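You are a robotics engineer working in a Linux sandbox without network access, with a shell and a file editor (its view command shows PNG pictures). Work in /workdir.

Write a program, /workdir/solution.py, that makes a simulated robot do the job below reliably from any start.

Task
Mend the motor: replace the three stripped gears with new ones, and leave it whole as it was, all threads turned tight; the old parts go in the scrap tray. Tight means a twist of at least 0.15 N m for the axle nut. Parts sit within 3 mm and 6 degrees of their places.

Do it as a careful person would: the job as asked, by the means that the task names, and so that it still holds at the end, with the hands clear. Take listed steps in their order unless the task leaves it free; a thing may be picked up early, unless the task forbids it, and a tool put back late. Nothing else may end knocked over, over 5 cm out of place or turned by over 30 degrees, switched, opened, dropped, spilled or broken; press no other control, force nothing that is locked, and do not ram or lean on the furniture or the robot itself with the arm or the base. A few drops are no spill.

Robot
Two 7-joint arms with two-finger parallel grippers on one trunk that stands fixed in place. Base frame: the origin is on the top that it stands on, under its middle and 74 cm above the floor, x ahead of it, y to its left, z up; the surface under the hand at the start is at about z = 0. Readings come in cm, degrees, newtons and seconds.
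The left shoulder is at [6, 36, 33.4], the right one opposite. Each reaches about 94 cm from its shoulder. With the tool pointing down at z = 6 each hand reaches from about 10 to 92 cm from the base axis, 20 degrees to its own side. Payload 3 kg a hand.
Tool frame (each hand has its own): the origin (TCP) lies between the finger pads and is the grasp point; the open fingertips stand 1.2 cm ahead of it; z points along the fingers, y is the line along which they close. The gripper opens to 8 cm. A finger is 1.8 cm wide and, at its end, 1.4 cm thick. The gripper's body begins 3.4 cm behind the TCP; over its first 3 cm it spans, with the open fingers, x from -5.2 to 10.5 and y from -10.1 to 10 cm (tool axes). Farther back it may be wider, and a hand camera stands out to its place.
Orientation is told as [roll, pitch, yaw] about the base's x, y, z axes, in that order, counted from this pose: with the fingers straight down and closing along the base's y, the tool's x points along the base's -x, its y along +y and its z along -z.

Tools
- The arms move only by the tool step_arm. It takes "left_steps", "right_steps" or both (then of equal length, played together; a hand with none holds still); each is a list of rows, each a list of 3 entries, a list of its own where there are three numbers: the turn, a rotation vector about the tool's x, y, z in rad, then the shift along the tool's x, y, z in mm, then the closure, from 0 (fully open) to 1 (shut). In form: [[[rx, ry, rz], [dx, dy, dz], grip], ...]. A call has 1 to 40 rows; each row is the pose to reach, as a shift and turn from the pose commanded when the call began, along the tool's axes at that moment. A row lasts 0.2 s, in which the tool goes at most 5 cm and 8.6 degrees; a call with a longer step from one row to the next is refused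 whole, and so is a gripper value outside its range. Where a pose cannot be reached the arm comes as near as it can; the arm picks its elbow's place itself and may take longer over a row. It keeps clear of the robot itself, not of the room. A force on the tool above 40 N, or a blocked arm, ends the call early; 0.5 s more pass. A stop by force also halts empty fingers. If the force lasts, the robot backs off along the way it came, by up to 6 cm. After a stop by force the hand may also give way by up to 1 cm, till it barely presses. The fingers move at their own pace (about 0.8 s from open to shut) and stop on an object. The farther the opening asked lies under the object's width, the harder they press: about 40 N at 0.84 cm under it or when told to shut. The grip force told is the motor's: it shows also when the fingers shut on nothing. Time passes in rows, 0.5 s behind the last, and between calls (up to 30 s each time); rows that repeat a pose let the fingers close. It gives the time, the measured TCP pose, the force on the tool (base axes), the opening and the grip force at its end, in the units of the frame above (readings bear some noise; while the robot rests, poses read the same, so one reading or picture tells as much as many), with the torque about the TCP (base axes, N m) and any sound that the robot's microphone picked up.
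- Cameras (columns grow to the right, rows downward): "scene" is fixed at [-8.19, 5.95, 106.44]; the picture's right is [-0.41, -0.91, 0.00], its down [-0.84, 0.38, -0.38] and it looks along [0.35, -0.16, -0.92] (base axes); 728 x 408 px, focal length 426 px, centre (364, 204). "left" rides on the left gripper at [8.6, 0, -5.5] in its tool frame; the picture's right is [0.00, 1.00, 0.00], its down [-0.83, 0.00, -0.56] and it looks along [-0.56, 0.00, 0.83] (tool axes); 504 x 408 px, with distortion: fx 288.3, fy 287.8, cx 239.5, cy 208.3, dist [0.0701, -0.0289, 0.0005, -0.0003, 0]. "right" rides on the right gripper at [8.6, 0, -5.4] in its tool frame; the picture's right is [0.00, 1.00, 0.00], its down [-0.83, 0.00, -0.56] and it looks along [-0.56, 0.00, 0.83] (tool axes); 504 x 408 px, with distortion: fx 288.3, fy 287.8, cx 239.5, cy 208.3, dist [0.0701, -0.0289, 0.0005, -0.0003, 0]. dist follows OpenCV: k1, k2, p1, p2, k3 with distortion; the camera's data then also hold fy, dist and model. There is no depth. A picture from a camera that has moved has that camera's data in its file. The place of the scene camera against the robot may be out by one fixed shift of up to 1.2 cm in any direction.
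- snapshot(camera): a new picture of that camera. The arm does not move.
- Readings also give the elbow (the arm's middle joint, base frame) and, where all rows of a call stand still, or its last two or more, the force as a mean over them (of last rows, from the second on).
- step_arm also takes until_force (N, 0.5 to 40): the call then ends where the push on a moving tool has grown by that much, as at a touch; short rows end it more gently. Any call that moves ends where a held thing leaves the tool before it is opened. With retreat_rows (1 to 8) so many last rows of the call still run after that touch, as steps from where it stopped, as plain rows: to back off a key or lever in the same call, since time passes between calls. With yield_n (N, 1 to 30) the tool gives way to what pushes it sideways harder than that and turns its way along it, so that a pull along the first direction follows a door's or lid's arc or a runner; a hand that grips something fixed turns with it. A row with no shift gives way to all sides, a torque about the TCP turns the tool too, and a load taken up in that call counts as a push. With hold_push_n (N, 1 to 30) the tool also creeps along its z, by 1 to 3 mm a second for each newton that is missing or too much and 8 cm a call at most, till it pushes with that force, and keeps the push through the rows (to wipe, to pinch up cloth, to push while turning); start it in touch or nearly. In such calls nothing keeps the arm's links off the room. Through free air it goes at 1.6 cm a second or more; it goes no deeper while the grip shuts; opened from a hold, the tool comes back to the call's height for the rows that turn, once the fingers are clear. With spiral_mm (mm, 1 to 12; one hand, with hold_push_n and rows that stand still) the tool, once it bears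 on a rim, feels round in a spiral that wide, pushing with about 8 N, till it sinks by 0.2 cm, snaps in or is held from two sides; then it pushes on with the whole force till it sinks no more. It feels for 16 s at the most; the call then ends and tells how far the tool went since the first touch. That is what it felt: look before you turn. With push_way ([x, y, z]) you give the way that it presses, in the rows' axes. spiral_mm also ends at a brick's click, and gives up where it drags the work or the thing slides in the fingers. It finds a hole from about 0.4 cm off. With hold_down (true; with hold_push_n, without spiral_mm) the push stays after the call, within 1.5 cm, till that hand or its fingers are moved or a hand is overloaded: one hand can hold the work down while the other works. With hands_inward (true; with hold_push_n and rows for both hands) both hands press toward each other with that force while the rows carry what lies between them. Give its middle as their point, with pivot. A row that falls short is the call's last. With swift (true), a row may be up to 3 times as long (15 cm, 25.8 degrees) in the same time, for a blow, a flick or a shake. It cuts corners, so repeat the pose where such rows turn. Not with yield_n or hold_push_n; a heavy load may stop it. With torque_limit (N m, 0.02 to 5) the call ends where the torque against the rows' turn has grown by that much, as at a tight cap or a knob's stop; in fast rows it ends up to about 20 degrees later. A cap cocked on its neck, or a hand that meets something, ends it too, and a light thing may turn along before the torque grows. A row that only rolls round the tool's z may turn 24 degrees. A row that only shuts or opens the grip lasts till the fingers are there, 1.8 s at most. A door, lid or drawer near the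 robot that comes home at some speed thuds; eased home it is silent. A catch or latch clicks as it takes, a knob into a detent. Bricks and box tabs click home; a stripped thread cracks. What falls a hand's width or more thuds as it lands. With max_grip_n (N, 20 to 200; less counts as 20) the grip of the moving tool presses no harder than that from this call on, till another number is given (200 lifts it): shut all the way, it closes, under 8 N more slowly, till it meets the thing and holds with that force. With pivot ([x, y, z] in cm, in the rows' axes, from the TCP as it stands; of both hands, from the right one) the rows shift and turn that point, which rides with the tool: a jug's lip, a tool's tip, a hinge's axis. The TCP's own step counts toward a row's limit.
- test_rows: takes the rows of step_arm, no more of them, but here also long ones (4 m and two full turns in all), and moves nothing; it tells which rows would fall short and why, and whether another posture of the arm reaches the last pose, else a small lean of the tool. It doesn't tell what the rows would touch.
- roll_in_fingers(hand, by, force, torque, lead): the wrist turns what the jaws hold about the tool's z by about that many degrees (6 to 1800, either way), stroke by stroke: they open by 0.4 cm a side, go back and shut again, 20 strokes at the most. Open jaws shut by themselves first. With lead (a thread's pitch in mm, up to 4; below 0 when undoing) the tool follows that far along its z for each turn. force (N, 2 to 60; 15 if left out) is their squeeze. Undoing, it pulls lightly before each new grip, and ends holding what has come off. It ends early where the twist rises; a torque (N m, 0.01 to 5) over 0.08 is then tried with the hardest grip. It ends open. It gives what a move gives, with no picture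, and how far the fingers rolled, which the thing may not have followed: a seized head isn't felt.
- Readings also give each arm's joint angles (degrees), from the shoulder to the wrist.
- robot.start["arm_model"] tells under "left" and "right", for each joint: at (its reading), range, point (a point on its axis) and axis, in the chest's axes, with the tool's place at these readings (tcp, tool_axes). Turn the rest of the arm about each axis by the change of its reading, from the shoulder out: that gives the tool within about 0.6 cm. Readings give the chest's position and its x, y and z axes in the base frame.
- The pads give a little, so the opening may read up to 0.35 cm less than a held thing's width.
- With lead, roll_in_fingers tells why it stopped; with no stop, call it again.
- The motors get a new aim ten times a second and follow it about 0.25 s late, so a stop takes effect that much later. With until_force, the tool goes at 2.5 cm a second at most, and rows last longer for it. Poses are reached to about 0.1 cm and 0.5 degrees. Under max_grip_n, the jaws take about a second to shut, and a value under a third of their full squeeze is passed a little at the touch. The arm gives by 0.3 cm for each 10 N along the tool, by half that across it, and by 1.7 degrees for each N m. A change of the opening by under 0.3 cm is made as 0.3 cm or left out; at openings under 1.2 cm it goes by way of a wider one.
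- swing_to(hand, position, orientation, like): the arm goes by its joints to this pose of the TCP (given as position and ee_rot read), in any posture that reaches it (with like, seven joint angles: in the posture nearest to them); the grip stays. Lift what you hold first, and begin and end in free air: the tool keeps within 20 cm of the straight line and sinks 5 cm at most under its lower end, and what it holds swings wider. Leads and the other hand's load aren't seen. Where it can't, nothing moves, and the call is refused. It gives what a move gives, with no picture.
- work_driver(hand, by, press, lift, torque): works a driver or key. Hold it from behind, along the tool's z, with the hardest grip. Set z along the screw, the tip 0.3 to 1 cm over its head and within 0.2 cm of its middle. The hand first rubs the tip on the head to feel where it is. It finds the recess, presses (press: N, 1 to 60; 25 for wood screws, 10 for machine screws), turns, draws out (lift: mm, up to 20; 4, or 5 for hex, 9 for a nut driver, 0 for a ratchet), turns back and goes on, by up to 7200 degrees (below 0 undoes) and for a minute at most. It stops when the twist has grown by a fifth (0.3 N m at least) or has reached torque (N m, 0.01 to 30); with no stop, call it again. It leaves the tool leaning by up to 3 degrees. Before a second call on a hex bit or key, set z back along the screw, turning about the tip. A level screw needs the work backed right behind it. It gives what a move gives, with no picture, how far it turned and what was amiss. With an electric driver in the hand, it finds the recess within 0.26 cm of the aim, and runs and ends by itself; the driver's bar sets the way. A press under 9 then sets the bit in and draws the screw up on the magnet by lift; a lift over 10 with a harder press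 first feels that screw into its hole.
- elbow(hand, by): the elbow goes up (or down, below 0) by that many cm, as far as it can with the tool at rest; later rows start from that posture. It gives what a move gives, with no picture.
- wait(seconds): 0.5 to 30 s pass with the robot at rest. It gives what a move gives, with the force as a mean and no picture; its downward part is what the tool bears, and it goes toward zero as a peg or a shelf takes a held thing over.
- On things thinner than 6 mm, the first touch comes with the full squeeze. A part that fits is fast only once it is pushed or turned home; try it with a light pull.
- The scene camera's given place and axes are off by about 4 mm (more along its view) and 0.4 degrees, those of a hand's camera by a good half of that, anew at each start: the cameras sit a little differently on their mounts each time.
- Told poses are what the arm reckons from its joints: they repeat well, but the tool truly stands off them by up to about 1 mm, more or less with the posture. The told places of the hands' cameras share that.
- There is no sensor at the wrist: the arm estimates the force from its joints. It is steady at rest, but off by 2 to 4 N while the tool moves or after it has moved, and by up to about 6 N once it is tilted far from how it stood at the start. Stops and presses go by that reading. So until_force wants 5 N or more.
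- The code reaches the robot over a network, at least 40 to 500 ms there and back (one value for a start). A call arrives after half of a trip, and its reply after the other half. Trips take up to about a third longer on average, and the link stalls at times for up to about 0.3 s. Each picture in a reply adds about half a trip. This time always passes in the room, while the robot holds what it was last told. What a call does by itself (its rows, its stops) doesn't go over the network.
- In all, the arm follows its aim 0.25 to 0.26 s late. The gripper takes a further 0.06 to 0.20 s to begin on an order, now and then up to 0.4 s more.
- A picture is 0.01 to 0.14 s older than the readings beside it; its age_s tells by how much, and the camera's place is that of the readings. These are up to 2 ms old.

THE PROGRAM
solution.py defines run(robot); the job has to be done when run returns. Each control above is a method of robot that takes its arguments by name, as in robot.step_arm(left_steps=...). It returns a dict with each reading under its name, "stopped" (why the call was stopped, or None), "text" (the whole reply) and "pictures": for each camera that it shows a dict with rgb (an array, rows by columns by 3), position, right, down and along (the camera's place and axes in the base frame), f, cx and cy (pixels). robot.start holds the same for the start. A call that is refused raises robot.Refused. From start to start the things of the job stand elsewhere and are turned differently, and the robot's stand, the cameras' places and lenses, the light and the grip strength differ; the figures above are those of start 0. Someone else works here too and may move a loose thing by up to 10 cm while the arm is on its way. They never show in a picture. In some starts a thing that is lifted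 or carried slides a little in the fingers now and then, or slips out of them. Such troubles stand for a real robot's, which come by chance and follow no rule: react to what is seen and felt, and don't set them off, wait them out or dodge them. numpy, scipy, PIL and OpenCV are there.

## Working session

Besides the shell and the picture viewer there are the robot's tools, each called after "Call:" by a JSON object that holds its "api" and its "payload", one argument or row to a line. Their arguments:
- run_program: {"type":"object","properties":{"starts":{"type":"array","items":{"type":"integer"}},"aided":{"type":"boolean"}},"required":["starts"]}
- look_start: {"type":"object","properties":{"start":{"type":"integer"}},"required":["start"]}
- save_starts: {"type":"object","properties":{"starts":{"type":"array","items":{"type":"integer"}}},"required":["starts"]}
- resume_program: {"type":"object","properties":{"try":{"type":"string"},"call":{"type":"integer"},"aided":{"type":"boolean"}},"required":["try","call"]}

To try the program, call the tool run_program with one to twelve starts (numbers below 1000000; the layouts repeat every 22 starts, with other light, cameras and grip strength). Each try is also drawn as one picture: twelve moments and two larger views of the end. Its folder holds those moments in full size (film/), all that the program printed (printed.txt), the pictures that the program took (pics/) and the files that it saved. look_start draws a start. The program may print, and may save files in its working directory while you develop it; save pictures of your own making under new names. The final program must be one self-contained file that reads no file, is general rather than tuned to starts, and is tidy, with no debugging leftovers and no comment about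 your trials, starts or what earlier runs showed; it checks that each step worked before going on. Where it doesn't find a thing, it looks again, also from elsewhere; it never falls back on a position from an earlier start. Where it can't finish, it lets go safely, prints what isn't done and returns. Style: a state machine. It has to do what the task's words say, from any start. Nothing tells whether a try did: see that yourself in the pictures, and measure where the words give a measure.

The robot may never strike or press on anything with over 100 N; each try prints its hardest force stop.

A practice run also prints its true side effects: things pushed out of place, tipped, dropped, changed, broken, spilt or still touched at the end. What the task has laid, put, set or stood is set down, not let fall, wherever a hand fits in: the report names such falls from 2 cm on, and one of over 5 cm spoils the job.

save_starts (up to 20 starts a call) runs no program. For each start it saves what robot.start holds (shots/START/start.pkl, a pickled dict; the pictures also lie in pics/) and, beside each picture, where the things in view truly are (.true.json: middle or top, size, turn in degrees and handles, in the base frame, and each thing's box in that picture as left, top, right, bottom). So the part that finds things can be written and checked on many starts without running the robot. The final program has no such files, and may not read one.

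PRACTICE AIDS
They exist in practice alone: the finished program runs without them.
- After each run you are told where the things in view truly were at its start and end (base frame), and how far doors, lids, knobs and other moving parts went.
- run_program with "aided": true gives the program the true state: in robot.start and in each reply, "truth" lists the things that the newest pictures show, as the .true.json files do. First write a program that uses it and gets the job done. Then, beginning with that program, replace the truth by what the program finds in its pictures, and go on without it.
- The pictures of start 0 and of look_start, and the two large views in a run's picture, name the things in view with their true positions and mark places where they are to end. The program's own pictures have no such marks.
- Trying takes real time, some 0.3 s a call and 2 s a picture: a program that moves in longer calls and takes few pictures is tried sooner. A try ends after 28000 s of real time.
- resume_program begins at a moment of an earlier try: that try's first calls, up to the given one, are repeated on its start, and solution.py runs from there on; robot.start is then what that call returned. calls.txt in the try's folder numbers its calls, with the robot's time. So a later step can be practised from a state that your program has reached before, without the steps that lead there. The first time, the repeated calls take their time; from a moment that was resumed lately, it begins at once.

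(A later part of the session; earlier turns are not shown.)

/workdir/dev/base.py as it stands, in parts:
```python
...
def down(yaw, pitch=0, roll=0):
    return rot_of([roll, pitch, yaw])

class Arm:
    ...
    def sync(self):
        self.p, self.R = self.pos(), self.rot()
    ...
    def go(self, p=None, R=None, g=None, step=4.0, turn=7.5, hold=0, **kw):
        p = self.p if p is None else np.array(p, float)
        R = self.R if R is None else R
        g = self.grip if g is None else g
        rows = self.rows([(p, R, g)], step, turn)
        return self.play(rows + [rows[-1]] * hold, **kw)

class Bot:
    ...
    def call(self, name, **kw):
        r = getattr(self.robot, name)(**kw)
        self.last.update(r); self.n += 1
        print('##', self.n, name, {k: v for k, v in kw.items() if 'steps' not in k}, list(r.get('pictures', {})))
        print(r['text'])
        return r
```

Call:
{"api": "run_program", "payload": {
  "starts": [0],
  "aided": true
}}

```text
start 0: the program ran to its end; ended at 12 s after 9 calls; force stops 0; side effects: none; picture: runs/003_start0/film.png
truly, at the start (base frame, cm): planet gear middle [25.6, -20.7, 2.9], turned -96.0 degrees; planet gear middle [24.8, -28.2, 2.9], turned -65.0 degrees; planet gear middle [24.0, -35.6, 2.9], turned -34.0 degrees; hub shell middle [15.0, -8.0, 9.0], turned -90.0 degrees; axle nut middle [15.0, -8.0, 14.9], turned -90.0 degrees; mot scrap top [23.6, 16.8, 0.4], turned -75.0 degrees; hub motor leaflet middle [44.0, -8.0, 13.3], turned -90.0 degrees; white lead middle [45.9, -56.0, 0.3]; yellow lead middle [38.2, -57.6, 0.3]; green lead middle [30.3, -57.5, 0.3]; white plug middle [43.9, -65.6, 0.6], turned 0.0 degrees; white plug middle [47.9, -65.6, 0.6], turned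 0.0 degrees; yellow plug middle [40.1, -67.1, 0.6], turned 0.0 degrees; yellow plug middle [36.1, -67.1, 0.6], turned 0.0 degrees; green plug middle [32.3, -67.1, 0.6], turned 0.0 degrees; blue lead middle [22.6, -57.6, 0.3]
truly, at the end (base frame, cm): planet gear middle [25.6, -20.7, 2.9], turned -96.0 degrees; planet gear middle [24.8, -28.2, 2.9], turned -65.0 degrees; planet gear middle [24.0, -35.6, 2.9], turned -34.0 degrees; hub shell middle [15.0, -8.0, 9.0], turned -90.0 degrees; axle spacer middle [15.0, -8.0, 13.6], turned -90.0 degrees; axle nut middle [15.0, -8.0, 14.9], turned -90.0 degrees; hub motor core middle [15.0, -8.0, 8.0], turned -90.0 degrees; hub motor leaflet middle [44.0, -8.0, 13.3], turned -90.0 degrees; white lead middle [45.9, -56.0, 0.3]; gear board middle [24.8, -28.2, 1.5], turned -96.0 degrees; yellow lead middle [38.2, -57.6, 0.3]; green lead middle [30.3, -57.5, 0.3]; scrap tray middle [23.6, 16.8, 1.5], turned -75.0 degrees; white plug middle [43.9, -65.6, 0.6], turned 0.0 degrees; white plug middle [47.9, -65.6, 0.6], turned 0.0 degrees; yellow plug middle [40.1, -67.1, 0.6], turned 0.0 degrees
, {'name': 'hub shell', 'centre': [15.0, -8.0, 9.0], 'size': [13.9, 13.9, 8.0], 'yaw': -90.0, 'tilt': 0, 'foot_top_z': [5.0, 13.0]}, {'name': 'axle spacer', 'centre': [15.0, -8.0, 13.6], 'size': [2.2, 2.2, 1.3], 'yaw': -90.0, 'tilt': 0, 'foot_top_z': [13.0, 14.3]}, {'name': 'axle nut', 'centre': [15.0, -8.0, 14.9], 'size': [2.5, 2.5, 1.2], 'yaw': -90.0, 'tilt': 0, 'foot_top_z': [14.3, 15.5]}, {'name': 'mot scrap', 'top': [23.6, 16.8, 0.4], 'size': [19.4, 12.4], 'yaw': -75.0}, {'name': 'hub motor core', 'centre': [15.0, -8.0, 8.0], 'size': [14.0, 12.2, 15.9], 'yaw': -90.0, 'tilt': 0, 'foot_top_z': [0.0, 15.9]}, {'name': 'gear board',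 'centre': [24.8, -28.2, 1.5], 'size': [22.0, 8.0, 2.9], 'yaw': -96.0, 'tilt': 0, 'foot_top_z': [0.0, 2.9]}, {'name': 'hub motor leaflet', 'centre': [44.0, -8.0, 13.3], 'size': [42.0, 19.3, 26.5], 'yaw': -90.0, 'tilt': 0, 'foot_top_z': [0.0, 26.5]}, {'name': 'scrap tray', 'centre': [23.6, 16.8, 1.5], 'size': [20.0, 13.0, 3.0], 'yaw': -75.0, 'tilt': 0, 'foot_top_z': [0.0, 3.0]}, {'name': 'white lead', 'centre': [45.9, -56.0, 0.3], 'corners': [[44.2, -50.0, 0.2], [43.9, -63.4, 0.6], [47.9, -63.4, 0.6], [47.1, -49.8, 0.2]], 'top_z': 0.6}, {'name': 'yellow lead', 'centre': [38.2, -57.6, 0.3], 'corners': [[36.1, -64.9, 0.6], [40.1, -64.9, 0.6], [39.7, -51.7, 0.2], [37.0, -51.4, 0.2]], 'top_z': 0.6}, {'name': 'green lead', 'centre': [30.3, -57.5, 0.3], 'corners': [[28.6, -51.5, 0.2], [28.3, -64.9, 0.6], [32.3, -64.9, 0.6], [31.5, -51.3, 0.2]], 'top_z': 0.6}, {'name': 'white plug', 'centre': [43.9, -65.6, 0.6], 'size': [1.1, 1.1, 4.8], 'yaw': 0.0, 'tilt': 90, 'foot_top_z': [0.0, 1.1]}, {'name': 'white plug', 'centre': [47.9, -65.6, 0.6], 'size': [1.1, 1.1, 4.8], 'yaw': 0.0, 'tilt': 90, 'foot_top_z': [0.0, 1.1]}]
## 9 step_arm {} []
t: 11.8
left_position: [14.99, -7.94, 29.93]
left_ee_rot: [0.1, -0.2, -70.1]
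left_force: [0.4, -0.1, 0.2]
left_torque: [0.03, 0.28, -0.01]
left_grip_width: 8.0
left_grip_force: 0.0
left_joint angles: [56.6, -15.9, 21.2, 140.0, 6.8, 54.9, 3.0]
left_elbow: [2.8, 35.41, 65.91]
right_position: [42.53, -46.67, 35.63]
right_ee_rot: [0.0, 0.0, 0.0]
right_force: [-1.0, 0.3, -0.3]
right_torque: [-0.13, -0.19, 0.04]
right_grip_width: 8.0
right_grip_force: 0.1
right_joint angles: [-15.4, -30.8, -0.8, 145.3, -0.4, 65.5, -15.9]
right_elbow: [-2.8, -33.7, 64.81]
left joints allow a turn about the tool's z of: [220.0, -120.0]
chest position: [0.0, -0.0, 33.4]
chest axes: [[1.0, 0.0, 0.0], [0.0, 1.0, 0.0], [0.0, 0.0, 1.0]]
```

```bash
cd /workdir && ls -R runs/003_start0 && cat runs/003_start0/calls.txt && head -c 6000 runs/003_start0/printed.txt
```

```text
runs/003_start0:
calls.txt
film
film.png
pics
printed.txt
solution.py

runs/003_start0/film:
00_0s.png
01_0s.png
02_6s.png
03_6s.png
04_6s.png
05_6s.png
06_11s.png
07_11s.png
08_11s.png
09_11s.png
10_12s.png
11_12s.png

runs/003_start0/pics:
000_left.json
000_left.png
000_right.json
000_right.png
000_scene.json
000_scene.png
010_left.json
010_left.png
1 1.6 s step_arm
2 2.6 s step_arm
3 3.9 s step_arm
4 5.5 s step_arm
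5 7.0 s step_arm
6 9.6 s step_arm
7 10.5 s step_arm
8 10.6 s snapshot
9 11.8 s step_arm
[{'name': 'planet gear', 'centre': [25.6, -20.7, 2.9], 'size': [4.3, 4.3, 1.2], 'yaw': -96.0, 'tilt': 0, 'foot_top_z': [2.3, 3.5]}, {'name': 'planet gear', 'centre': [24.8, -28.2, 2.9], 'size': [4.3, 4.3, 1.2], 'yaw': -65.0, 'tilt': 0, 'foot_top_z': [2.3, 3.5]}, {'name': 'planet gear', 'centre': [24.0, -35.6, 2.9], 'size': [4.3, 4.3, 1.2], 'yaw': -34.0, 'tilt': 0, 'foot_top_z': [2.3, 3.5]}, {'name': 'hub shell', 'centre': [15.0, -8.0, 9.0], 'size': [13.9, 13.9, 8.0], 'yaw': -90.0, 'tilt': 0, 'foot_top_z': [5.0, 13.0]}, {'name': 'axle nut', 'centre': [15.0, -8.0, 14.9], 'size': [2.5, 2.5, 1.2], 'yaw': -90.0, 'tilt': 0, 'foot_top_z': [14.3, 15.5]}, {'name': 'mot scrap', 'top': [23.6, 16.8, 0.4], 'size': [19.4, 12.4], 'yaw': -75.0}, {'name': 'hub motor leaflet', 'centre': [44.0, -8.0, 13.3], 'size': [42.0, 19.3, 26.5], 'yaw': -90.0, 'tilt': 0, 'foot_top_z': [0.0, 26.5]}, {'name': 'white lead', 'centre': [45.9, -56.0, 0.3], 'corners': [[44.2, -50.0, 0.2], [43.9, -63.4, 0.6], [47.9, -63.4, 0.6], [47.1, -49.8, 0.2]], 'top_z': 0.6}, {'name': 'yellow lead', 'centre': [38.2, -57.6, 0.3], 'corners': [[36.1, -64.9, 0.6], [40.1, -64.9, 0.6], [39.7, -51.7, 0.2], [37.0, -51.4, 0.2]], 'top_z': 0.6}, {'name': 'green lead', 'centre': [30.3, -57.5, 0.3], 'corners': [[28.6, -51.5, 0.2], [28.3, -64.9, 0.6], [32.3, -64.9, 0.6], [31.5, -51.3, 0.2]], 'top_z': 0.6}, {'name': 'white plug', 'centre': [43.9, -65.6, 0.6], 'size': [1.1, 1.1, 4.8], 'yaw': 0.0, 'tilt': 90, 'foot_top_z': [0.0, 1.1]}, {'name': 'white plug', 'centre': [47.9, -65.6, 0.6], 'size': [1.1, 1.1, 4.8], 'yaw': 0.0, 'tilt': 90, 'foot_top_z': [0.0, 1.1]}, {'name': 'yellow plug', 'centre': [40.1, -67.1, 0.6], 'size': [1.1, 1.1, 4.8], 'yaw': 0.0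, 'tilt': 90, 'foot_top_z': [0.0, 1.1]}, {'name': 'yellow plug', 'centre': [36.1, -67.1, 0.6], 'size': [1.1, 1.1, 4.8], 'yaw': 0.0, 'tilt': 90, 'foot_top_z': [0.0, 1.1]}, {'name': 'green plug', 'centre': [32.3, -67.1, 0.6], 'size': [1.1, 1.1, 4.8], 'yaw': 0.0, 'tilt': 90, 'foot_top_z': [0.0, 1.1]}, {'name': 'blue lead', 'centre': [22.6, -57.6, 0.3], 'corners': [[21.2, -51.8, 0.2], [20.5, -64.9, 0.6], [24.5, -64.9, 0.6], [24.1, -51.6, 0.2]], 'top_z': 0.6}]
['Refused', '__class__', '__delattr__', '__dict__', '__dir__', '__doc__', '__eq__', '__firstlineno__', '__format__', '__ge__', '__getattr__', '__getattribute__', '__getstate__', '__gt__', '__hash__', '__init__', '__init_subclass__', '__le__', '__lt__', '__module__', '__ne__', '__new__', '__reduce__', '__reduce_ex__', '__repr__', '__setattr__', '__sizeof__', '__static_attributes__', '__str__', '__subclasshook__', '__weakref__', '_answer', '_n', 'start']
## 1 step_arm {} []
t: 1.6
left_position: [29.94, 2.07, 29.95]
left_ee_rot: [0.0, -15.1, 0.1]
left_force: [-0.4, 0.5, 1.3]
left_torque: [0.05, 0.02, 0.08]
left_grip_width: 8.0
left_grip_force: 0.0
left_joint angles: [39.9, -25.9, 18.7, 151.8, -6.6, 45.0, 61.9]
left_elbow: [-0.9, 38.3, 65.2]
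right_position: [42.54, -46.67, 35.63]
right_ee_rot: [0.0, 0.0, 0.0]
right_force: [-0.9, 1.1, -0.9]
right_torque: [-0.18, -0.14, -0.03]
right_grip_width: 8.0
right_grip_force: 0.1
right_joint angles: [-15.4, -30.8, -0.8, 145.3, -0.4, 65.5, -15.9]
right_elbow: [-2.8, -33.7, 64.81]
left joints allow a turn about the tool's z of: [310.0, -100.0]
chest position: [0.0, -0.0, 33.4]
chest axes: [[1.0, 0.0001, 0.0], [-0.0001, 1.0, 0.0], [0.0, 0.0, 1.0]]
dict_keys(['stopped', 'text', 't', 'left_position', 'left_ee_rot', 'left_force', 'left_torque', 'left_grip_width', 'left_grip_force', 'left_joint angles', 'left_elbow', 'right_position', 'right_ee_rot', 'right_force', 'right_torque', 'right_grip_width', 'right_grip_force', 'right_joint angles', 'right_elbow', "left joints allow a turn about the tool's z of", 'chest position', 'chest axes', 'truth', 'pictures'])
## 2 step_arm {} []
t: 2.6
left_position: [32.94, -1.97, 23.96]
left_ee_rot: [0.2, -19.9, -0.2]
left_force: [-0.3, 0.6, 0.9]
left_torque: [-0.04, 0.04, 0.06]
left_grip_width: 8.0
left_grip_force: 0.1
left_joint angles: [31.4, -10.8, 26.5, 148.0, -22.5, 33.1, 75.8]
left_elbow: [5.2, 32.2, 65.8]
right_position: [42.53, -46.68, 35.64]
right_ee_rot: [0.0, 0.0, 0.0]
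right_force: [-1.9, 0.3, 0.1]
right_torque: [-0.05, -0.23, 0.07]
right_grip_width: 8.0
right_grip_force: 0.0
right_joint angles: [-15.4, -30.9, -0.8, 145.4, -0.5, 65.4, -15.9]
right_elbow: [-2.8, -33.7, 64.81]
left joints allow a turn about the tool's z of: [290.0, -100.0]
chest position: [0.0, -0.0, 33.4]
chest axes: [[1.0, 0.0, 0.0], [0.0, 1.0, 0.0], [0.0, 0.0, 1.0]]
## 3 step_arm {} []
t: 3.9
left_position: [32.94, -16.03, 23.97]
left_ee_rot: [0.1, -19.9, 0.1]
left_force: [-1.2, 0.6, -0.1]
left_torque: [0.04, -0.1, -0.02]
left_grip_width: 8.0
left_grip_force: 0.0
left_joint angles: [35.0, 11.7, 32.0, 121.9, -35.4, 45.5, 90.8]
left_elbow: [14.39, 24.78, 62.89]
right_position: [42.53, -46.68, 35.64]
right_ee_rot: [0.0, 0.0, 0.0]
right_force: [-1.4, -1.0, -0.1]
right_torque: [0.05, -0.26, 0.05]
right_grip_width: 8.0
right_grip_force: 0.1
right_joint angles: [-15.4, -30.8, -0.8, 145.4, -0.5, 65.5, -15.9]
right_elbow: [-2.8, -33.7, 64.81]
left joints allow a turn about the tool's z of: [310.0, -30.0]
chest position: [0.0, -0.0, 33.4]
chest axes: [[1.0, 0.0, 0.0], [0.0, 1.0, 0.0], [0.0, 0.0, 1.0]]
## 4 step_arm {} []
t: 5.5
left_position: [30.99, -1.91, 15.95]
left_ee_rot: [-0.3, -20.0, 0.1]
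left_force: [-0.4, 0.6, 0.5]
left_torque: [0.08, -0.11, 0.08]
left_grip_width: 8.0
left_grip_force: 0.1
left_joint angles: [29.5, 0.4, 27.6, 149.9, -43.8, 24.6, 96.5]
left_elbow: [10.69, 29.01, 65.0]
right_position: [42.53, -46.68, 35.63]
right_ee_rot: [0.0, 0.0, 0.0]
right_force: [-1.3, -0.7, -0.1]
right_torque: [0.01, -0.26, 0.07]
right_grip_width: 8.0
right_grip_force: 0.1
right_joint angles: [-15.4, -30.8, -0.8, 145.3, -0.4, 65.5, -15.9]
right_elbow: [-2.8, -33.7, 64.81]
left joints allow a turn about the tool's z of: [300.0, -20.0]
chest position: [0.0, -0.0, 33.4]
chest axes: [[1.0, 0.0, 0.0], [0.0, 1.0, 0.0], [0.0, 0.0, 1.0]]
#
```

View /workdir/runs/003_start0/film.png

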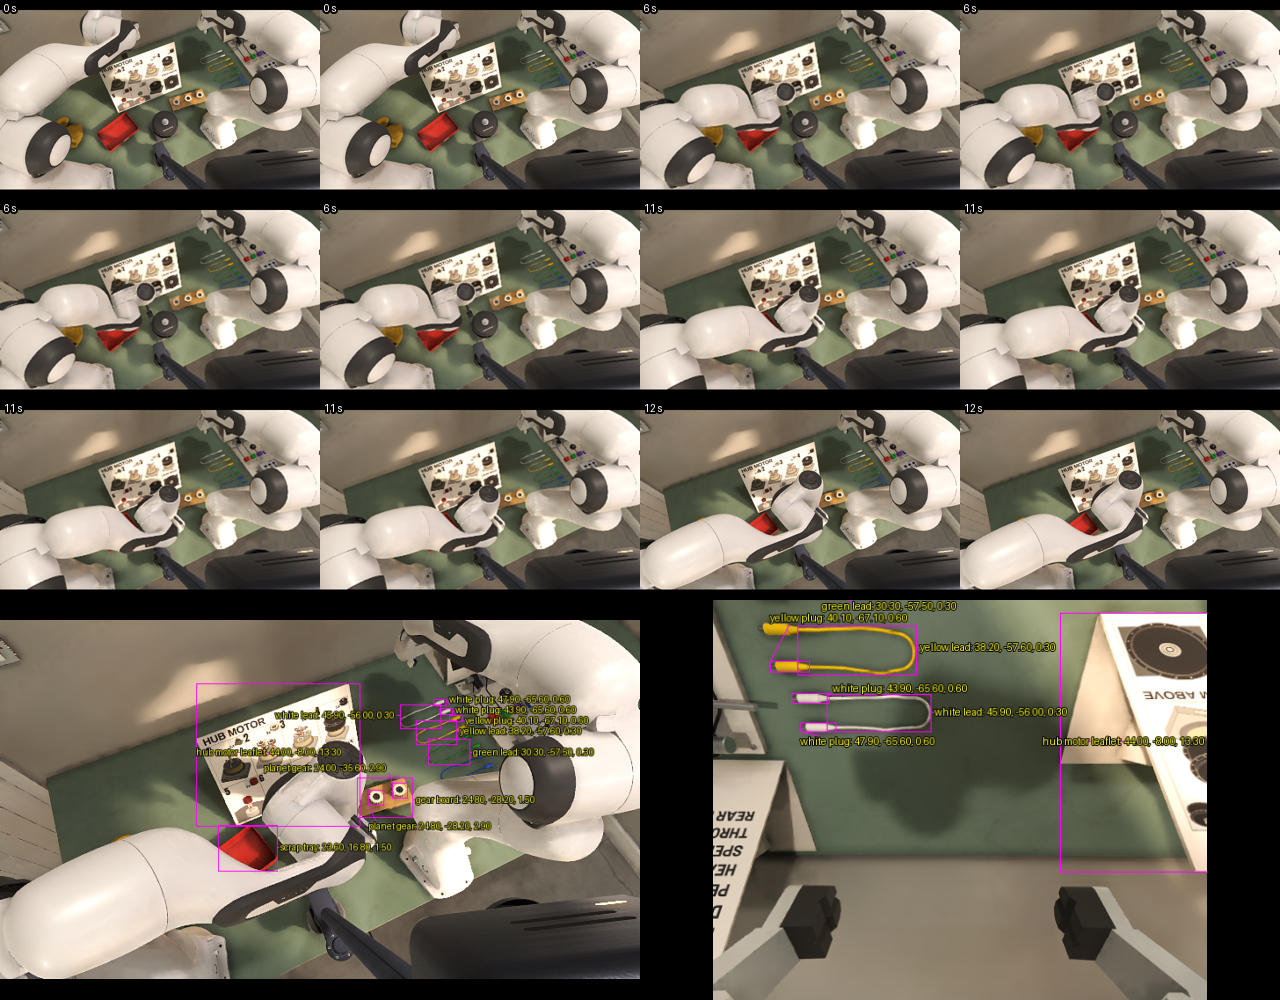

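```bash
cd /workdir && cat > solution.py <<'EOF'
import sys; sys.path.insert(0,'/workdir/dev')
from base import *
def run(robot):
    b=Bot(robot); L=b.L
    def snap(): return b.call('snapshot',camera='left')
    r=L.go([30,2,30],down(0,-15))
    L.go([36,4,25],down(0,-10)); snap()
    L.go([36,-4,25],down(0,-10)); snap()
    L.go([36,-12,25],down(0,-10)); snap()
    L.go([36,-20,25],down(0,-10)); snap()
    L.go([31,-10,22],down(0,0))
    L.go([31,-10,16],down(0,-10)); snap()
    L.go([31,2,16],down(0,-10)); snap()
    L.go([31,2,30],down(0,0))
    L.go([15,-8,28],down(-70)); snap()
    L.go([15,-8,20],down(-70)); snap()
    L.go([15,-8,17.5],down(-70)); snap()
    L.go([15,-8,30],down(-70))
    L.go([24.8,-24,25],down(-70))
    L.go([24.8,-28.2,12],down(-70)); snap()
    L.go([24.8,-28.2,6],down(-70)); snap()
    L.go([24.8,-24,25],down(-70))
EOF
cat > dev/mont.py <<'EOF'
import sys, cv2, numpy as np
def mont(files, out, cols=3, scale=1.0, crop=None):
    ims=[cv2.imread(f) if isinstance(f,str) else f for f in files]
    if crop: ims=[i[crop[1]:crop[3],crop[0]:crop[2]] for i in ims]
    if scale!=1: ims=[cv2.resize(i,None,fx=scale,fy=scale,interpolation=cv2.INTER_CUBIC if scale>1 else cv2.INTER_AREA) for i in ims]
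    h=max(i.shape[0] for i in ims); w=max(i.shape[1] for i in ims)
    rows=(len(ims)+cols-1)//cols
    M=np.zeros((rows*h,cols*w,3),np.uint8)
    for k,i in enumerate(ims):
        i=i.copy()
        if isinstance(files[k],str): cv2.putText(i,files[k].split('/')[-1][:-4],(3,12),0,0.4,(0,255,255),1)
        M[k//cols*h:k//cols*h+i.shape[0],k%cols*w:k%cols*w+i.shape[1]]=i
    cv2.imwrite(out,M)
if __name__=='__main__':
    mont(sys.argv[4:],sys.argv[1],int(sys.argv[2]),float(sys.argv[3]))
EOF
```

```text
(no output)
```

Call:
{"api": "run_program", "payload": {
  "starts": [4],
  "aided": true
}}

```text
start 4: the program ran to its end; ended at 31 s after 28 calls; force stops 0; side effects: none; picture: runs/004_start4/film.png
truly, at the start (base frame, cm): planet gear middle [23.6, -14.4, 2.9], turned -95.0 degrees; planet gear middle [22.9, -21.8, 2.9], turned -64.0 degrees; planet gear middle [22.2, -29.3, 2.9], turned -33.0 degrees; hub shell middle [15.0, 2.0, 9.0], turned -90.0 degrees; axle nut middle [15.0, 2.0, 14.9], turned -90.0 degrees; mot scrap top [24.6, 22.5, 0.4], turned -101.0 degrees; hub motor leaflet middle [44.0, 2.0, 13.3], turned -90.0 degrees
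truly, at the end (base frame, cm): planet gear middle [23.6, -14.4, 2.9], turned -95.0 degrees; planet gear middle [22.9, -21.8, 2.9], turned -64.0 degrees; planet gear middle [22.2, -29.3, 2.9], turned -33.0 degrees; hub shell middle [15.0, 2.0, 9.0], turned -90.0 degrees; axle nut middle [15.0, 2.0, 14.9], turned -90.0 degrees; mot scrap top [24.6, 22.5, 0.4], turned -101.0 degrees; gear board middle [22.9, -21.8, 1.5], turned -95.0 degrees; blue lead middle [22.6, -47.6, 0.3]; green lead middle [30.3, -47.5, 0.3]; hub motor core middle [15.0, 2.0, 8.0], turned -90.0 degrees; hub motor leaflet middle [44.0, 2.0, 13.3], turned -90.0 degrees; yellow lead middle [38.2, -47.6, 0.3]; white lead middle [45.9, -46.0, 0.3]; blue plug middle [24.5, -57.1, 0.6], turned 0.0 degrees; green plug middle [28.3, -57.1, 0.6], turned 0.0 degrees; blue plug middle [20.5, -57.1, 0.6], turned 0.0 degrees
[1.0, 0.0, 0.0], [0.0, 1.0, 0.0], [0.0, 0.0, 1.0]]
## 24 step_arm {} []
t: 27.1
left_position: [24.8, -28.27, 11.98]
left_ee_rot: [0.1, 0.2, -69.9]
left_force: [0.8, -0.4, -2.5]
left_torque: [0.06, 0.11, 0.23]
left_grip_width: 7.99
left_grip_force: 0.0
left_joint angles: [54.0, 38.6, 22.4, 98.4, -19.2, 47.0, 15.4]
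left_elbow: [18.61, 13.4, 53.29]
right_position: [62.43, -30.08, 40.46]
right_ee_rot: [-0.2, 0.1, 0.1]
right_force: [-1.4, -1.2, 1.3]
right_torque: [0.16, -0.14, -0.07]
right_grip_width: 7.99
right_grip_force: 0.2
right_joint angles: [3.9, 1.1, 2.2, 106.4, -0.2, 72.6, 6.0]
right_elbow: [14.8, -35.09, 64.79]
left joints allow a turn about the tool's z of: [240.0, -30.0]
chest position: [0.01, 0.0, 33.41]
chest axes: [[1.0, 0.0, 0.0], [0.0, 1.0, 0.0], [0.0, 0.0, 1.0]]
## 25 snapshot {'camera': 'left'} ['left']
taken
## 26 step_arm {} []
t: 28.5
left_position: [24.83, -28.22, 10.9]
left_ee_rot: [0.1, 0.1, -69.9]
left_force: [2.0, 1.2, -1.5]
left_torque: [-0.16, 0.2, 0.18]
left_grip_width: 7.99
left_grip_force: 0.1
left_joint angles: [54.2, 39.6, 22.0, 98.5, -19.7, 45.9, 15.6]
left_elbow: [18.69, 13.1, 52.9]
left hand out of reach, approached as far as the arm can: row 1 (row 1: the arm would meet the robot's body; short by 1.9 cm and 0.0 degrees)
right_position: [62.43, -30.06, 40.46]
right_ee_rot: [-0.2, 0.1, 0.1]
right_force: [-1.4, -1.2, 1.2]
right_torque: [0.17, -0.14, -0.09]
right_grip_width: 7.99
right_grip_force: 0.0
right_joint angles: [3.9, 1.1, 2.2, 106.3, -0.2, 72.6, 6.0]
right_elbow: [14.8, -35.09, 64.79]
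left joints allow a turn about the tool's z of: [240.0, -50.0]
chest position: [0.01, 0.0, 33.41]
chest axes: [[1.0, 0.0, 0.0], [0.0, 1.0, 0.0], [0.0, 0.0, 1.0]]
## 27 snapshot {'camera': 'left'} ['left']
taken
## 28 step_arm {} []
t: 30.7
left_position: [24.83, -24.03, 29.97]
left_ee_rot: [0.1, -0.1, -69.9]
left_force: [1.0, 0.5, -2.3]
left_torque: [-0.01, 0.05, 0.16]
left_grip_width: 7.99
left_grip_force: 0.1
left_joint angles: [47.1, 17.4, 28.2, 102.7, -9.3, 62.2, 8.8]
left_elbow: [14.31, 21.39, 61.41]
right_position: [62.43, -30.06, 40.46]
right_ee_rot: [-0.2, 0.1, 0.1]
right_force: [-1.7, -0.8, 1.0]
right_torque: [0.16, -0.18, -0.08]
right_grip_width: 7.99
right_grip_force: 0.1
right_joint angles: [3.9, 1.1, 2.2, 106.3, -0.2, 72.6, 6.0]
right_elbow: [14.8, -35.09, 64.79]
left joints allow a turn about the tool's z of: [240.0, -110.0]
chest position: [0.01, 0.0, 33.41]
chest axes: [[1.0, 0.0, 0.0], [0.0, 1.0, 0.0], [0.0, 0.0, 1.0]]
```

```bash
cd /workdir && ls runs/004_start4/pics/*.png && python3 - <<'EOF'
import sys,glob; sys.path.insert(0,'dev')
from mont import *
fs=sorted(glob.glob('runs/004_start4/pics/*_left.png'))[1:]
mont([cv2.rotate(cv2.imread(f),cv2.ROTATE_180) for f in fs[:6]],'v/a.png',3,1.3)
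mont(fs[6:],'v/b.png',3,1.3)
EOF
```

```text
runs/004_start4/pics/000_left.png
runs/004_start4/pics/000_right.png
runs/004_start4/pics/000_scene.png
runs/004_start4/pics/003_left.png
runs/004_start4/pics/006_left.png
runs/004_start4/pics/008_left.png
runs/004_start4/pics/010_left.png
runs/004_start4/pics/014_left.png
runs/004_start4/pics/016_left.png
runs/004_start4/pics/020_left.png
runs/004_start4/pics/022_left.png
runs/004_start4/pics/025_left.png
runs/004_start4/pics/030_left.png
runs/004_start4/pics/032_left.png
```

View /workdir/v/a.png

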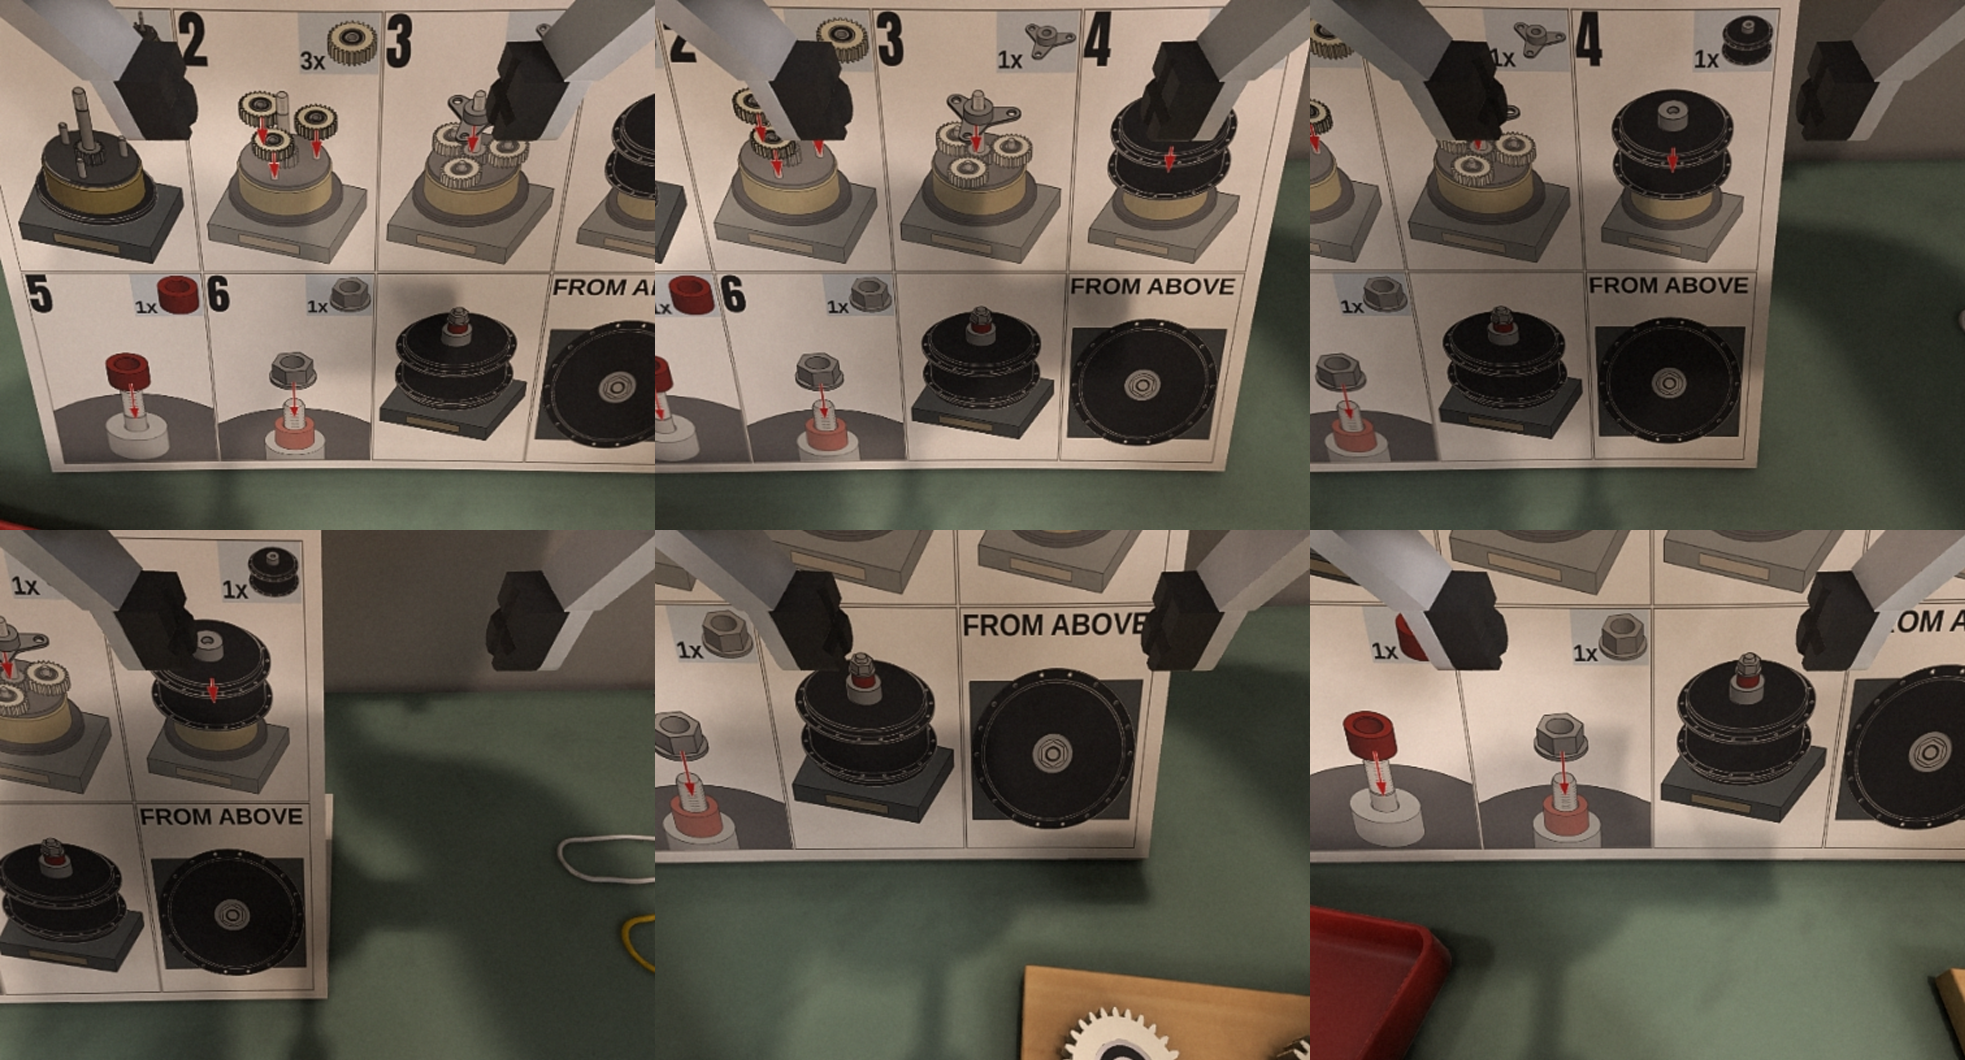

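View /workdir/v/b.png

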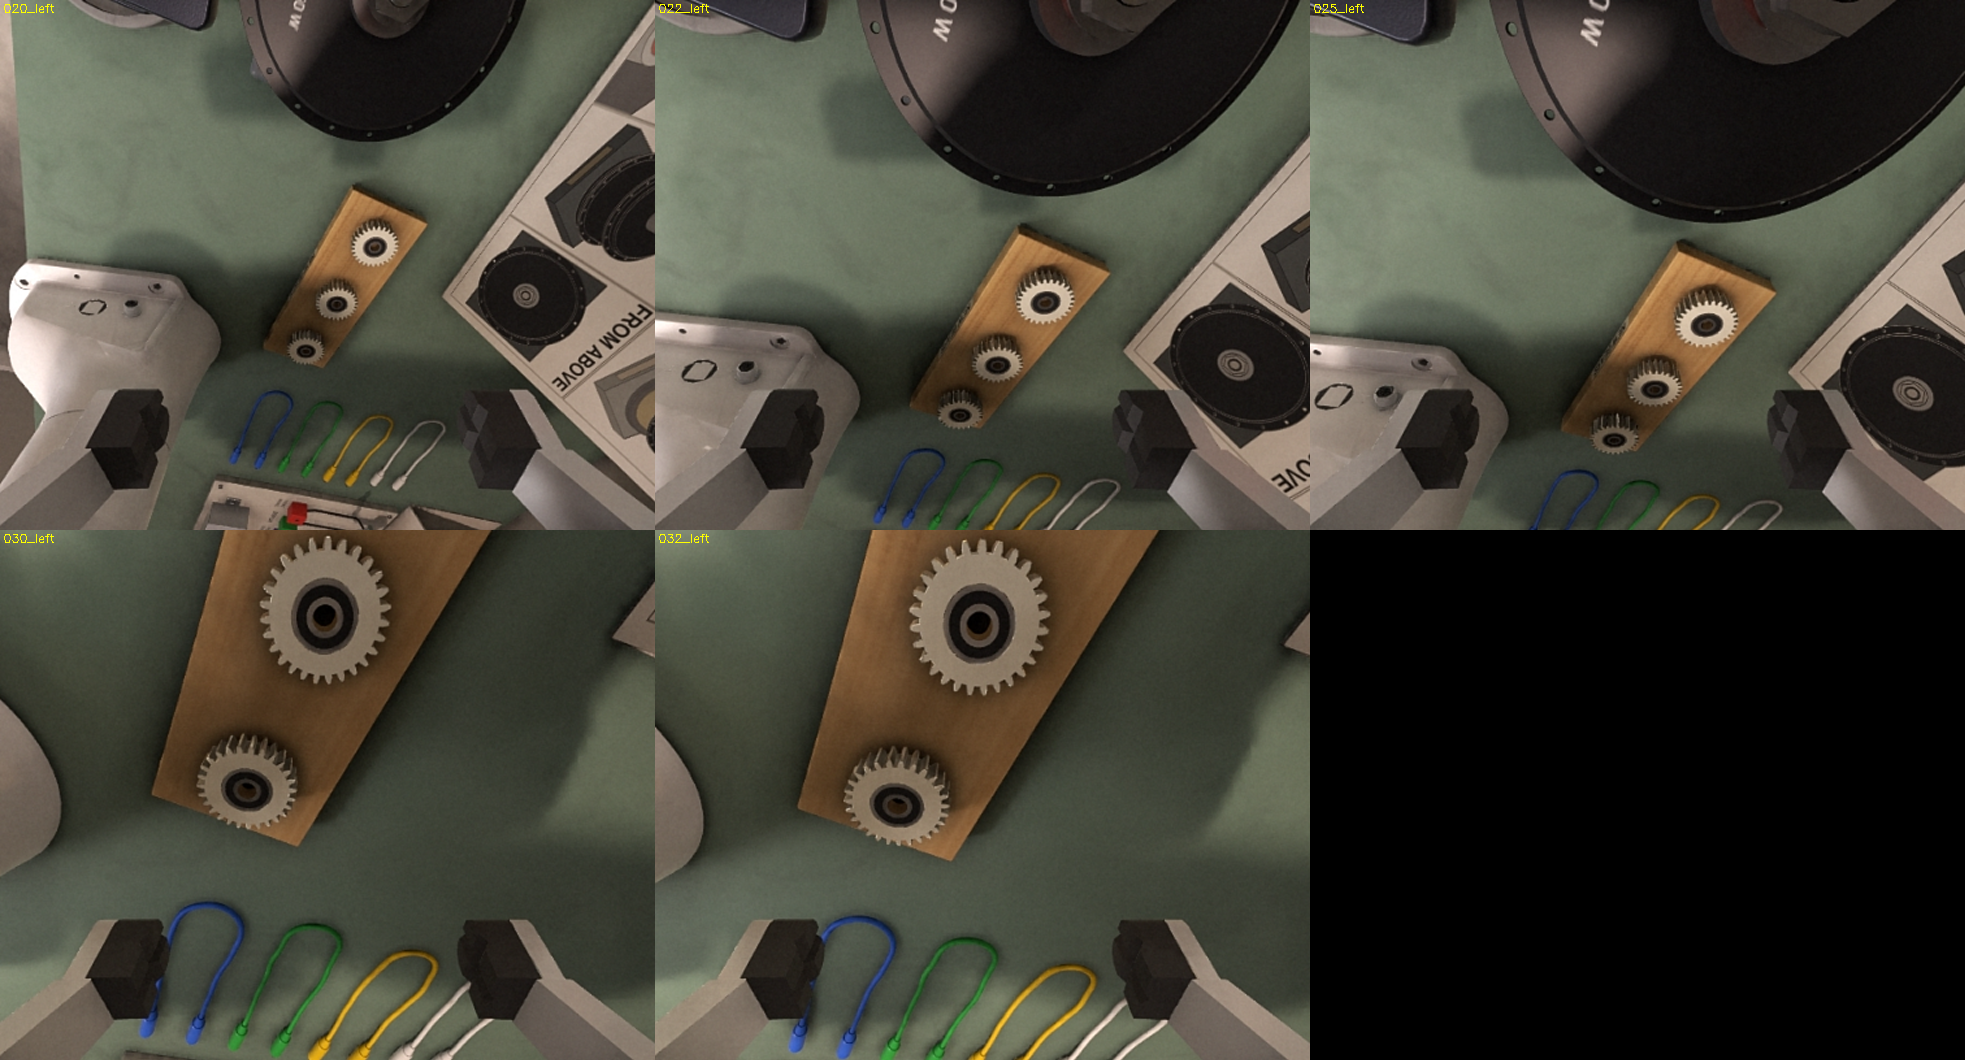

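```bash
cd /workdir && python3 - <<'EOF'
import re
s=open('dev/base.py').read()
s=s.replace("""        print('##', self.n, name, {k: v for k, v in kw.items() if 'steps' not in k}, list(r.get('pictures', {})))
        print(r['text'])
""","""        hand = kw.get('hand') or ('left' if 'left_steps' in kw else 'right' if 'right_steps' in kw else None)
        msg = ''
        if hand and hand + '_position' in r:
            msg = ' '.join(str(r[hand + '_' + k]) for k in ('position', 'ee_rot', 'force', 'torque', 'grip_width', 'grip_force'))
        std = ('t:', 'chest', 'taken') + tuple(h + k for h in ('left', 'right') for k in ('_position', '_ee_rot', '_force:', '_torque', '_grip_', '_joint', '_elbow', ' joints allow'))
        extra = [l for l in r['text'].split('\\n') if not l.startswith(std)]
        print('##', self.n, r.get('t'), name, {k: v for k, v in kw.items() if 'steps' not in k and k != 'hand'}, msg, 'STOP ' + r['stopped'] if r['stopped'] else '', extra or '')
""")
s+='''
    def snap(self, cam='left', tag=None):
        r = self.call('snapshot', camera=cam)
        if tag:
            p = dict(r['pictures'][cam]); p['truth'] = r.get('truth')
            if cam != 'scene':
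                p['tcp'] = self.last[cam + '_position']; p['ee'] = self.last[cam + '_ee_rot']; p['width'] = self.last[cam + '_grip_width']
            pickle.dump(p, open(tag + '.pkl', 'wb')); cv2.imwrite(tag + '.png', p['rgb'][..., ::-1])
        return r
    def truth(self, *keys):
        for t in self.last.get('truth') or []:
            if any(k in t['name'] for k in keys): print('   T', {k: v for k, v in t.items() if k != 'box'})
'''
open('dev/base.py','w').write(s)
EOF
cat > solution.py <<'EOF'
import sys; sys.path.insert(0,'/workdir/dev')
from base import *
def run(robot):
    b=Bot(robot); L=b.L
    c=np.array([15,2,0.])
    L.go([30,10,36],down(-40))
    L.go(c+[0,0,28],down(-90)); b.snap('left','a0')
    L.go(c+[0,-4,20],down(-90)); b.snap('left','a1')
    L.go(c+[0,0,18],down(-90)); b.snap('left','a2')
    L.go(c+[0,0,15.9],down(-90),g=0.5); b.snap('left','a3')
    L.go(g=1.0,max_grip_n=30); b.snap('left','a4'); b.truth('nut')
    for i in range(3):
        r=b.call('roll_in_fingers',hand='left',by=-360,force=30,lead=-1.25); L.sync()
        b.snap('left',f'b{i}'); b.truth('nut','spacer','shell')
EOF
```

```text
(no output)
```

Call:
{"api": "run_program", "payload": {
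  "starts": [4],
  "aided": true
}}

```text
start 4: the program ran to its end; ended at 122 s after 17 calls; force stops 0; side effects: none; picture: runs/005_start4/film.png
truly, at the start (base frame, cm): planet gear middle [23.6, -14.4, 2.9], turned -95.0 degrees; planet gear middle [22.9, -21.8, 2.9], turned -64.0 degrees; planet gear middle [22.2, -29.3, 2.9], turned -33.0 degrees; hub shell middle [15.0, 2.0, 9.0], turned -90.0 degrees; axle nut middle [15.0, 2.0, 14.9], turned -90.0 degrees; mot scrap top [24.6, 22.5, 0.4], turned -101.0 degrees; hub motor leaflet middle [44.0, 2.0, 13.3], turned -90.0 degrees
truly, at the end (base frame, cm): planet gear middle [23.6, -14.4, 2.9], turned -95.0 degrees; planet gear middle [22.9, -21.8, 2.9], turned -64.0 degrees; planet gear middle [22.2, -29.3, 2.9], turned -33.0 degrees; hub shell middle [15.0, 2.0, 9.0], turned -90.0 degrees; axle spacer middle [15.0, 2.0, 13.7], turned -90.0 degrees; axle nut middle [15.0, 2.0, 15.4], turned -90.0 degrees; hub motor core middle [15.0, 2.0, 8.0], turned -90.0 degrees; scrap tray middle [24.6, 22.5, 1.5], turned -101.0 degrees; hub motor leaflet middle [44.0, 2.0, 13.3], turned -90.0 degrees; gear board middle [22.9, -21.8, 1.5], turned -95.0 degrees
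, 1.95, 15.95] [0.1, 0.0, -89.7] [2.1, 0.7, -0.6] [-0.01, 0.32, -0.04] 2.12 26.2  ['left_mean force: [1.74, 0.82, -0.67]', 'right_mean force: [-0.1, -1.07, 0.61]']
## 11 None snapshot {'camera': 'left'}   
   T {'name': 'axle nut', 'centre': [15.0, 2.0, 14.9], 'size': [2.5, 2.5, 1.2], 'yaw': -90.0, 'tilt': 0, 'foot_top_z': [14.3, 15.5]}
## 12 47.9 roll_in_fingers {'by': -360, 'force': 30, 'lead': -1.25} [15.0, 2.01, 16.12] [0.3, -0.1, -90.1] [1.0, 0.0, -2.8] [0.1, 0.22, 0.05] 3.31 0.1  ['left_mean force: [1.01, -0.02, -2.81]', 'right_mean force: [0.6, -0.85, 0.66]', 'fingers rolled: -360.0', 'strokes: 4']
## 13 None snapshot {'camera': 'left'}   
   T {'name': 'hub shell', 'centre': [15.0, 2.0, 9.0], 'size': [13.9, 13.9, 8.0], 'yaw': -90.0, 'tilt': 0, 'foot_top_z': [5.0, 13.0]}
   T {'name': 'axle spacer', 'centre': [15.0, 2.0, 13.7], 'size': [2.2, 2.2, 1.3], 'yaw': -90.0, 'tilt': 0, 'foot_top_z': [13.0, 14.3]}
   T {'name': 'axle nut', 'centre': [15.0, 2.0, 15.1], 'size': [2.5, 2.5, 1.2], 'yaw': -90.0, 'tilt': 0, 'foot_top_z': [14.5, 15.6]}
## 14 84.5 roll_in_fingers {'by': -360, 'force': 30, 'lead': -1.25} [15.02, 2.01, 16.25] [0.2, -0.1, -89.6] [-0.6, 0.6, 0.3] [0.21, 0.09, 0.16] 3.31 0.1  ['left_mean force: [-0.59, 0.62, 0.32]', 'right_mean force: [0.63, -0.92, 1.21]', 'fingers rolled: -360.0', 'strokes: 4']
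## 15 None snapshot {'camera': 'left'}   
   T {'name': 'hub shell', 'centre': [15.0, 2.0, 9.0], 'size': [13.9, 13.9, 8.0], 'yaw': -90.0, 'tilt': 0, 'foot_top_z': [5.0, 13.0]}
   T {'name': 'axle spacer', 'centre': [15.0, 2.0, 13.7], 'size': [2.2, 2.2, 1.3], 'yaw': -90.0, 'tilt': 0, 'foot_top_z': [13.0, 14.3]}
   T {'name': 'axle nut', 'centre': [15.0, 2.0, 15.2], 'size': [2.5, 2.5, 1.2], 'yaw': -90.0, 'tilt': 0, 'foot_top_z': [14.6, 15.8]}
## 16 121.1 roll_in_fingers {'by': -360, 'force': 30, 'lead': -1.25} [15.0, 1.98, 16.34] [0.4, -0.3, -89.0] [-0.1, 0.3, -1.7] [0.16, 0.14, 0.11] 3.31 0.1  ['left_mean force: [-0.15, 0.3, -1.6]', 'right_mean force: [0.57, -0.36, 1.22]', 'fingers rolled: -360.0', 'strokes: 4']
## 17 None snapshot {'camera': 'left'}   
   T {'name': 'hub shell', 'centre': [15.0, 2.0, 9.0], 'size': [13.9, 13.9, 8.0], 'yaw': -90.0, 'tilt': 0, 'foot_top_z': [5.0, 13.0]}
   T {'name': 'axle spacer', 'centre': [15.0, 2.0, 13.7], 'size': [2.2, 2.2, 1.3], 'yaw': -90.0, 'tilt': 0, 'foot_top_z': [13.0, 14.3]}
   T {'name': 'axle nut', 'centre': [15.0, 2.0, 15.4], 'size': [2.5, 2.5, 1.2], 'yaw': -90.0, 'tilt': 0, 'foot_top_z': [14.8, 16.0]}
```

```bash
cd /workdir && ls runs/005_start4; head -12 runs/005_start4/printed.txt; cd runs/005_start4; python3 ../../dev/mont.py ../../v/a.png 3 1.2 a0.png a1.png a2.png a3.png a4.png b2.png
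```

```text
a0.pkl
a0.png
a1.pkl
a1.png
a2.pkl
a2.png
a3.pkl
a3.png
a4.pkl
a4.png
b0.pkl
b0.png
b1.pkl
b1.png
b2.pkl
b2.png
calls.txt
film
film.png
pics
printed.txt
solution.py
## 1 2.2 step_arm {} [29.96, 9.98, 36.01] [0.0, 0.0, -40.1] [0.7, -0.1, 0.5] [0.19, 0.16, 0.01] 7.99 0.0  
## 2 4.4 step_arm {} [14.92, 1.9, 28.02] [0.2, 0.1, -90.0] [0.4, 1.4, -1.6] [-0.15, 0.17, -0.01] 7.99 0.0  
## 3 None snapshot {'camera': 'left'}   
## 4 6.2 step_arm {} [15.01, -2.04, 20.03] [0.1, 0.3, -89.7] [0.6, 0.9, -0.1] [-0.08, 0.15, 0.12] 7.99 0.0  
## 5 None snapshot {'camera': 'left'}   
## 6 7.7 step_arm {} [15.07, 1.94, 18.03] [0.1, -0.1, -89.7] [0.4, -0.2, -1.5] [0.19, 0.07, 0.11] 7.99 0.1  
## 7 None snapshot {'camera': 'left'}   
## 8 9.6 step_arm {} [14.97, 1.95, 15.95] [0.1, 0.0, -89.8] [0.4, 1.0, -0.7] [-0.04, 0.23, -0.06] 4.0 0.1  
## 9 None snapshot {'camera': 'left'}   
## 10 11.8 step_arm {'max_grip_n': 30} [15.02, 1.95, 15.95] [0.1, 0.0, -89.7] [2.1, 0.7, -0.6] [-0.01, 0.32, -0.04] 2.12 26.2  ['left_mean force: [1.74, 0.82, -0.67]', 'right_mean force: [-0.1, -1.07, 0.61]']
## 11 None snapshot {'camera': 'left'}   
   T {'name': 'axle nut', 'centre': [15.0, 2.0, 14.9], 'size': [2.5, 2.5, 1.2], 'yaw': -90.0, 'tilt': 0, 'foot_top_z': [14.3, 15.5]}
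```

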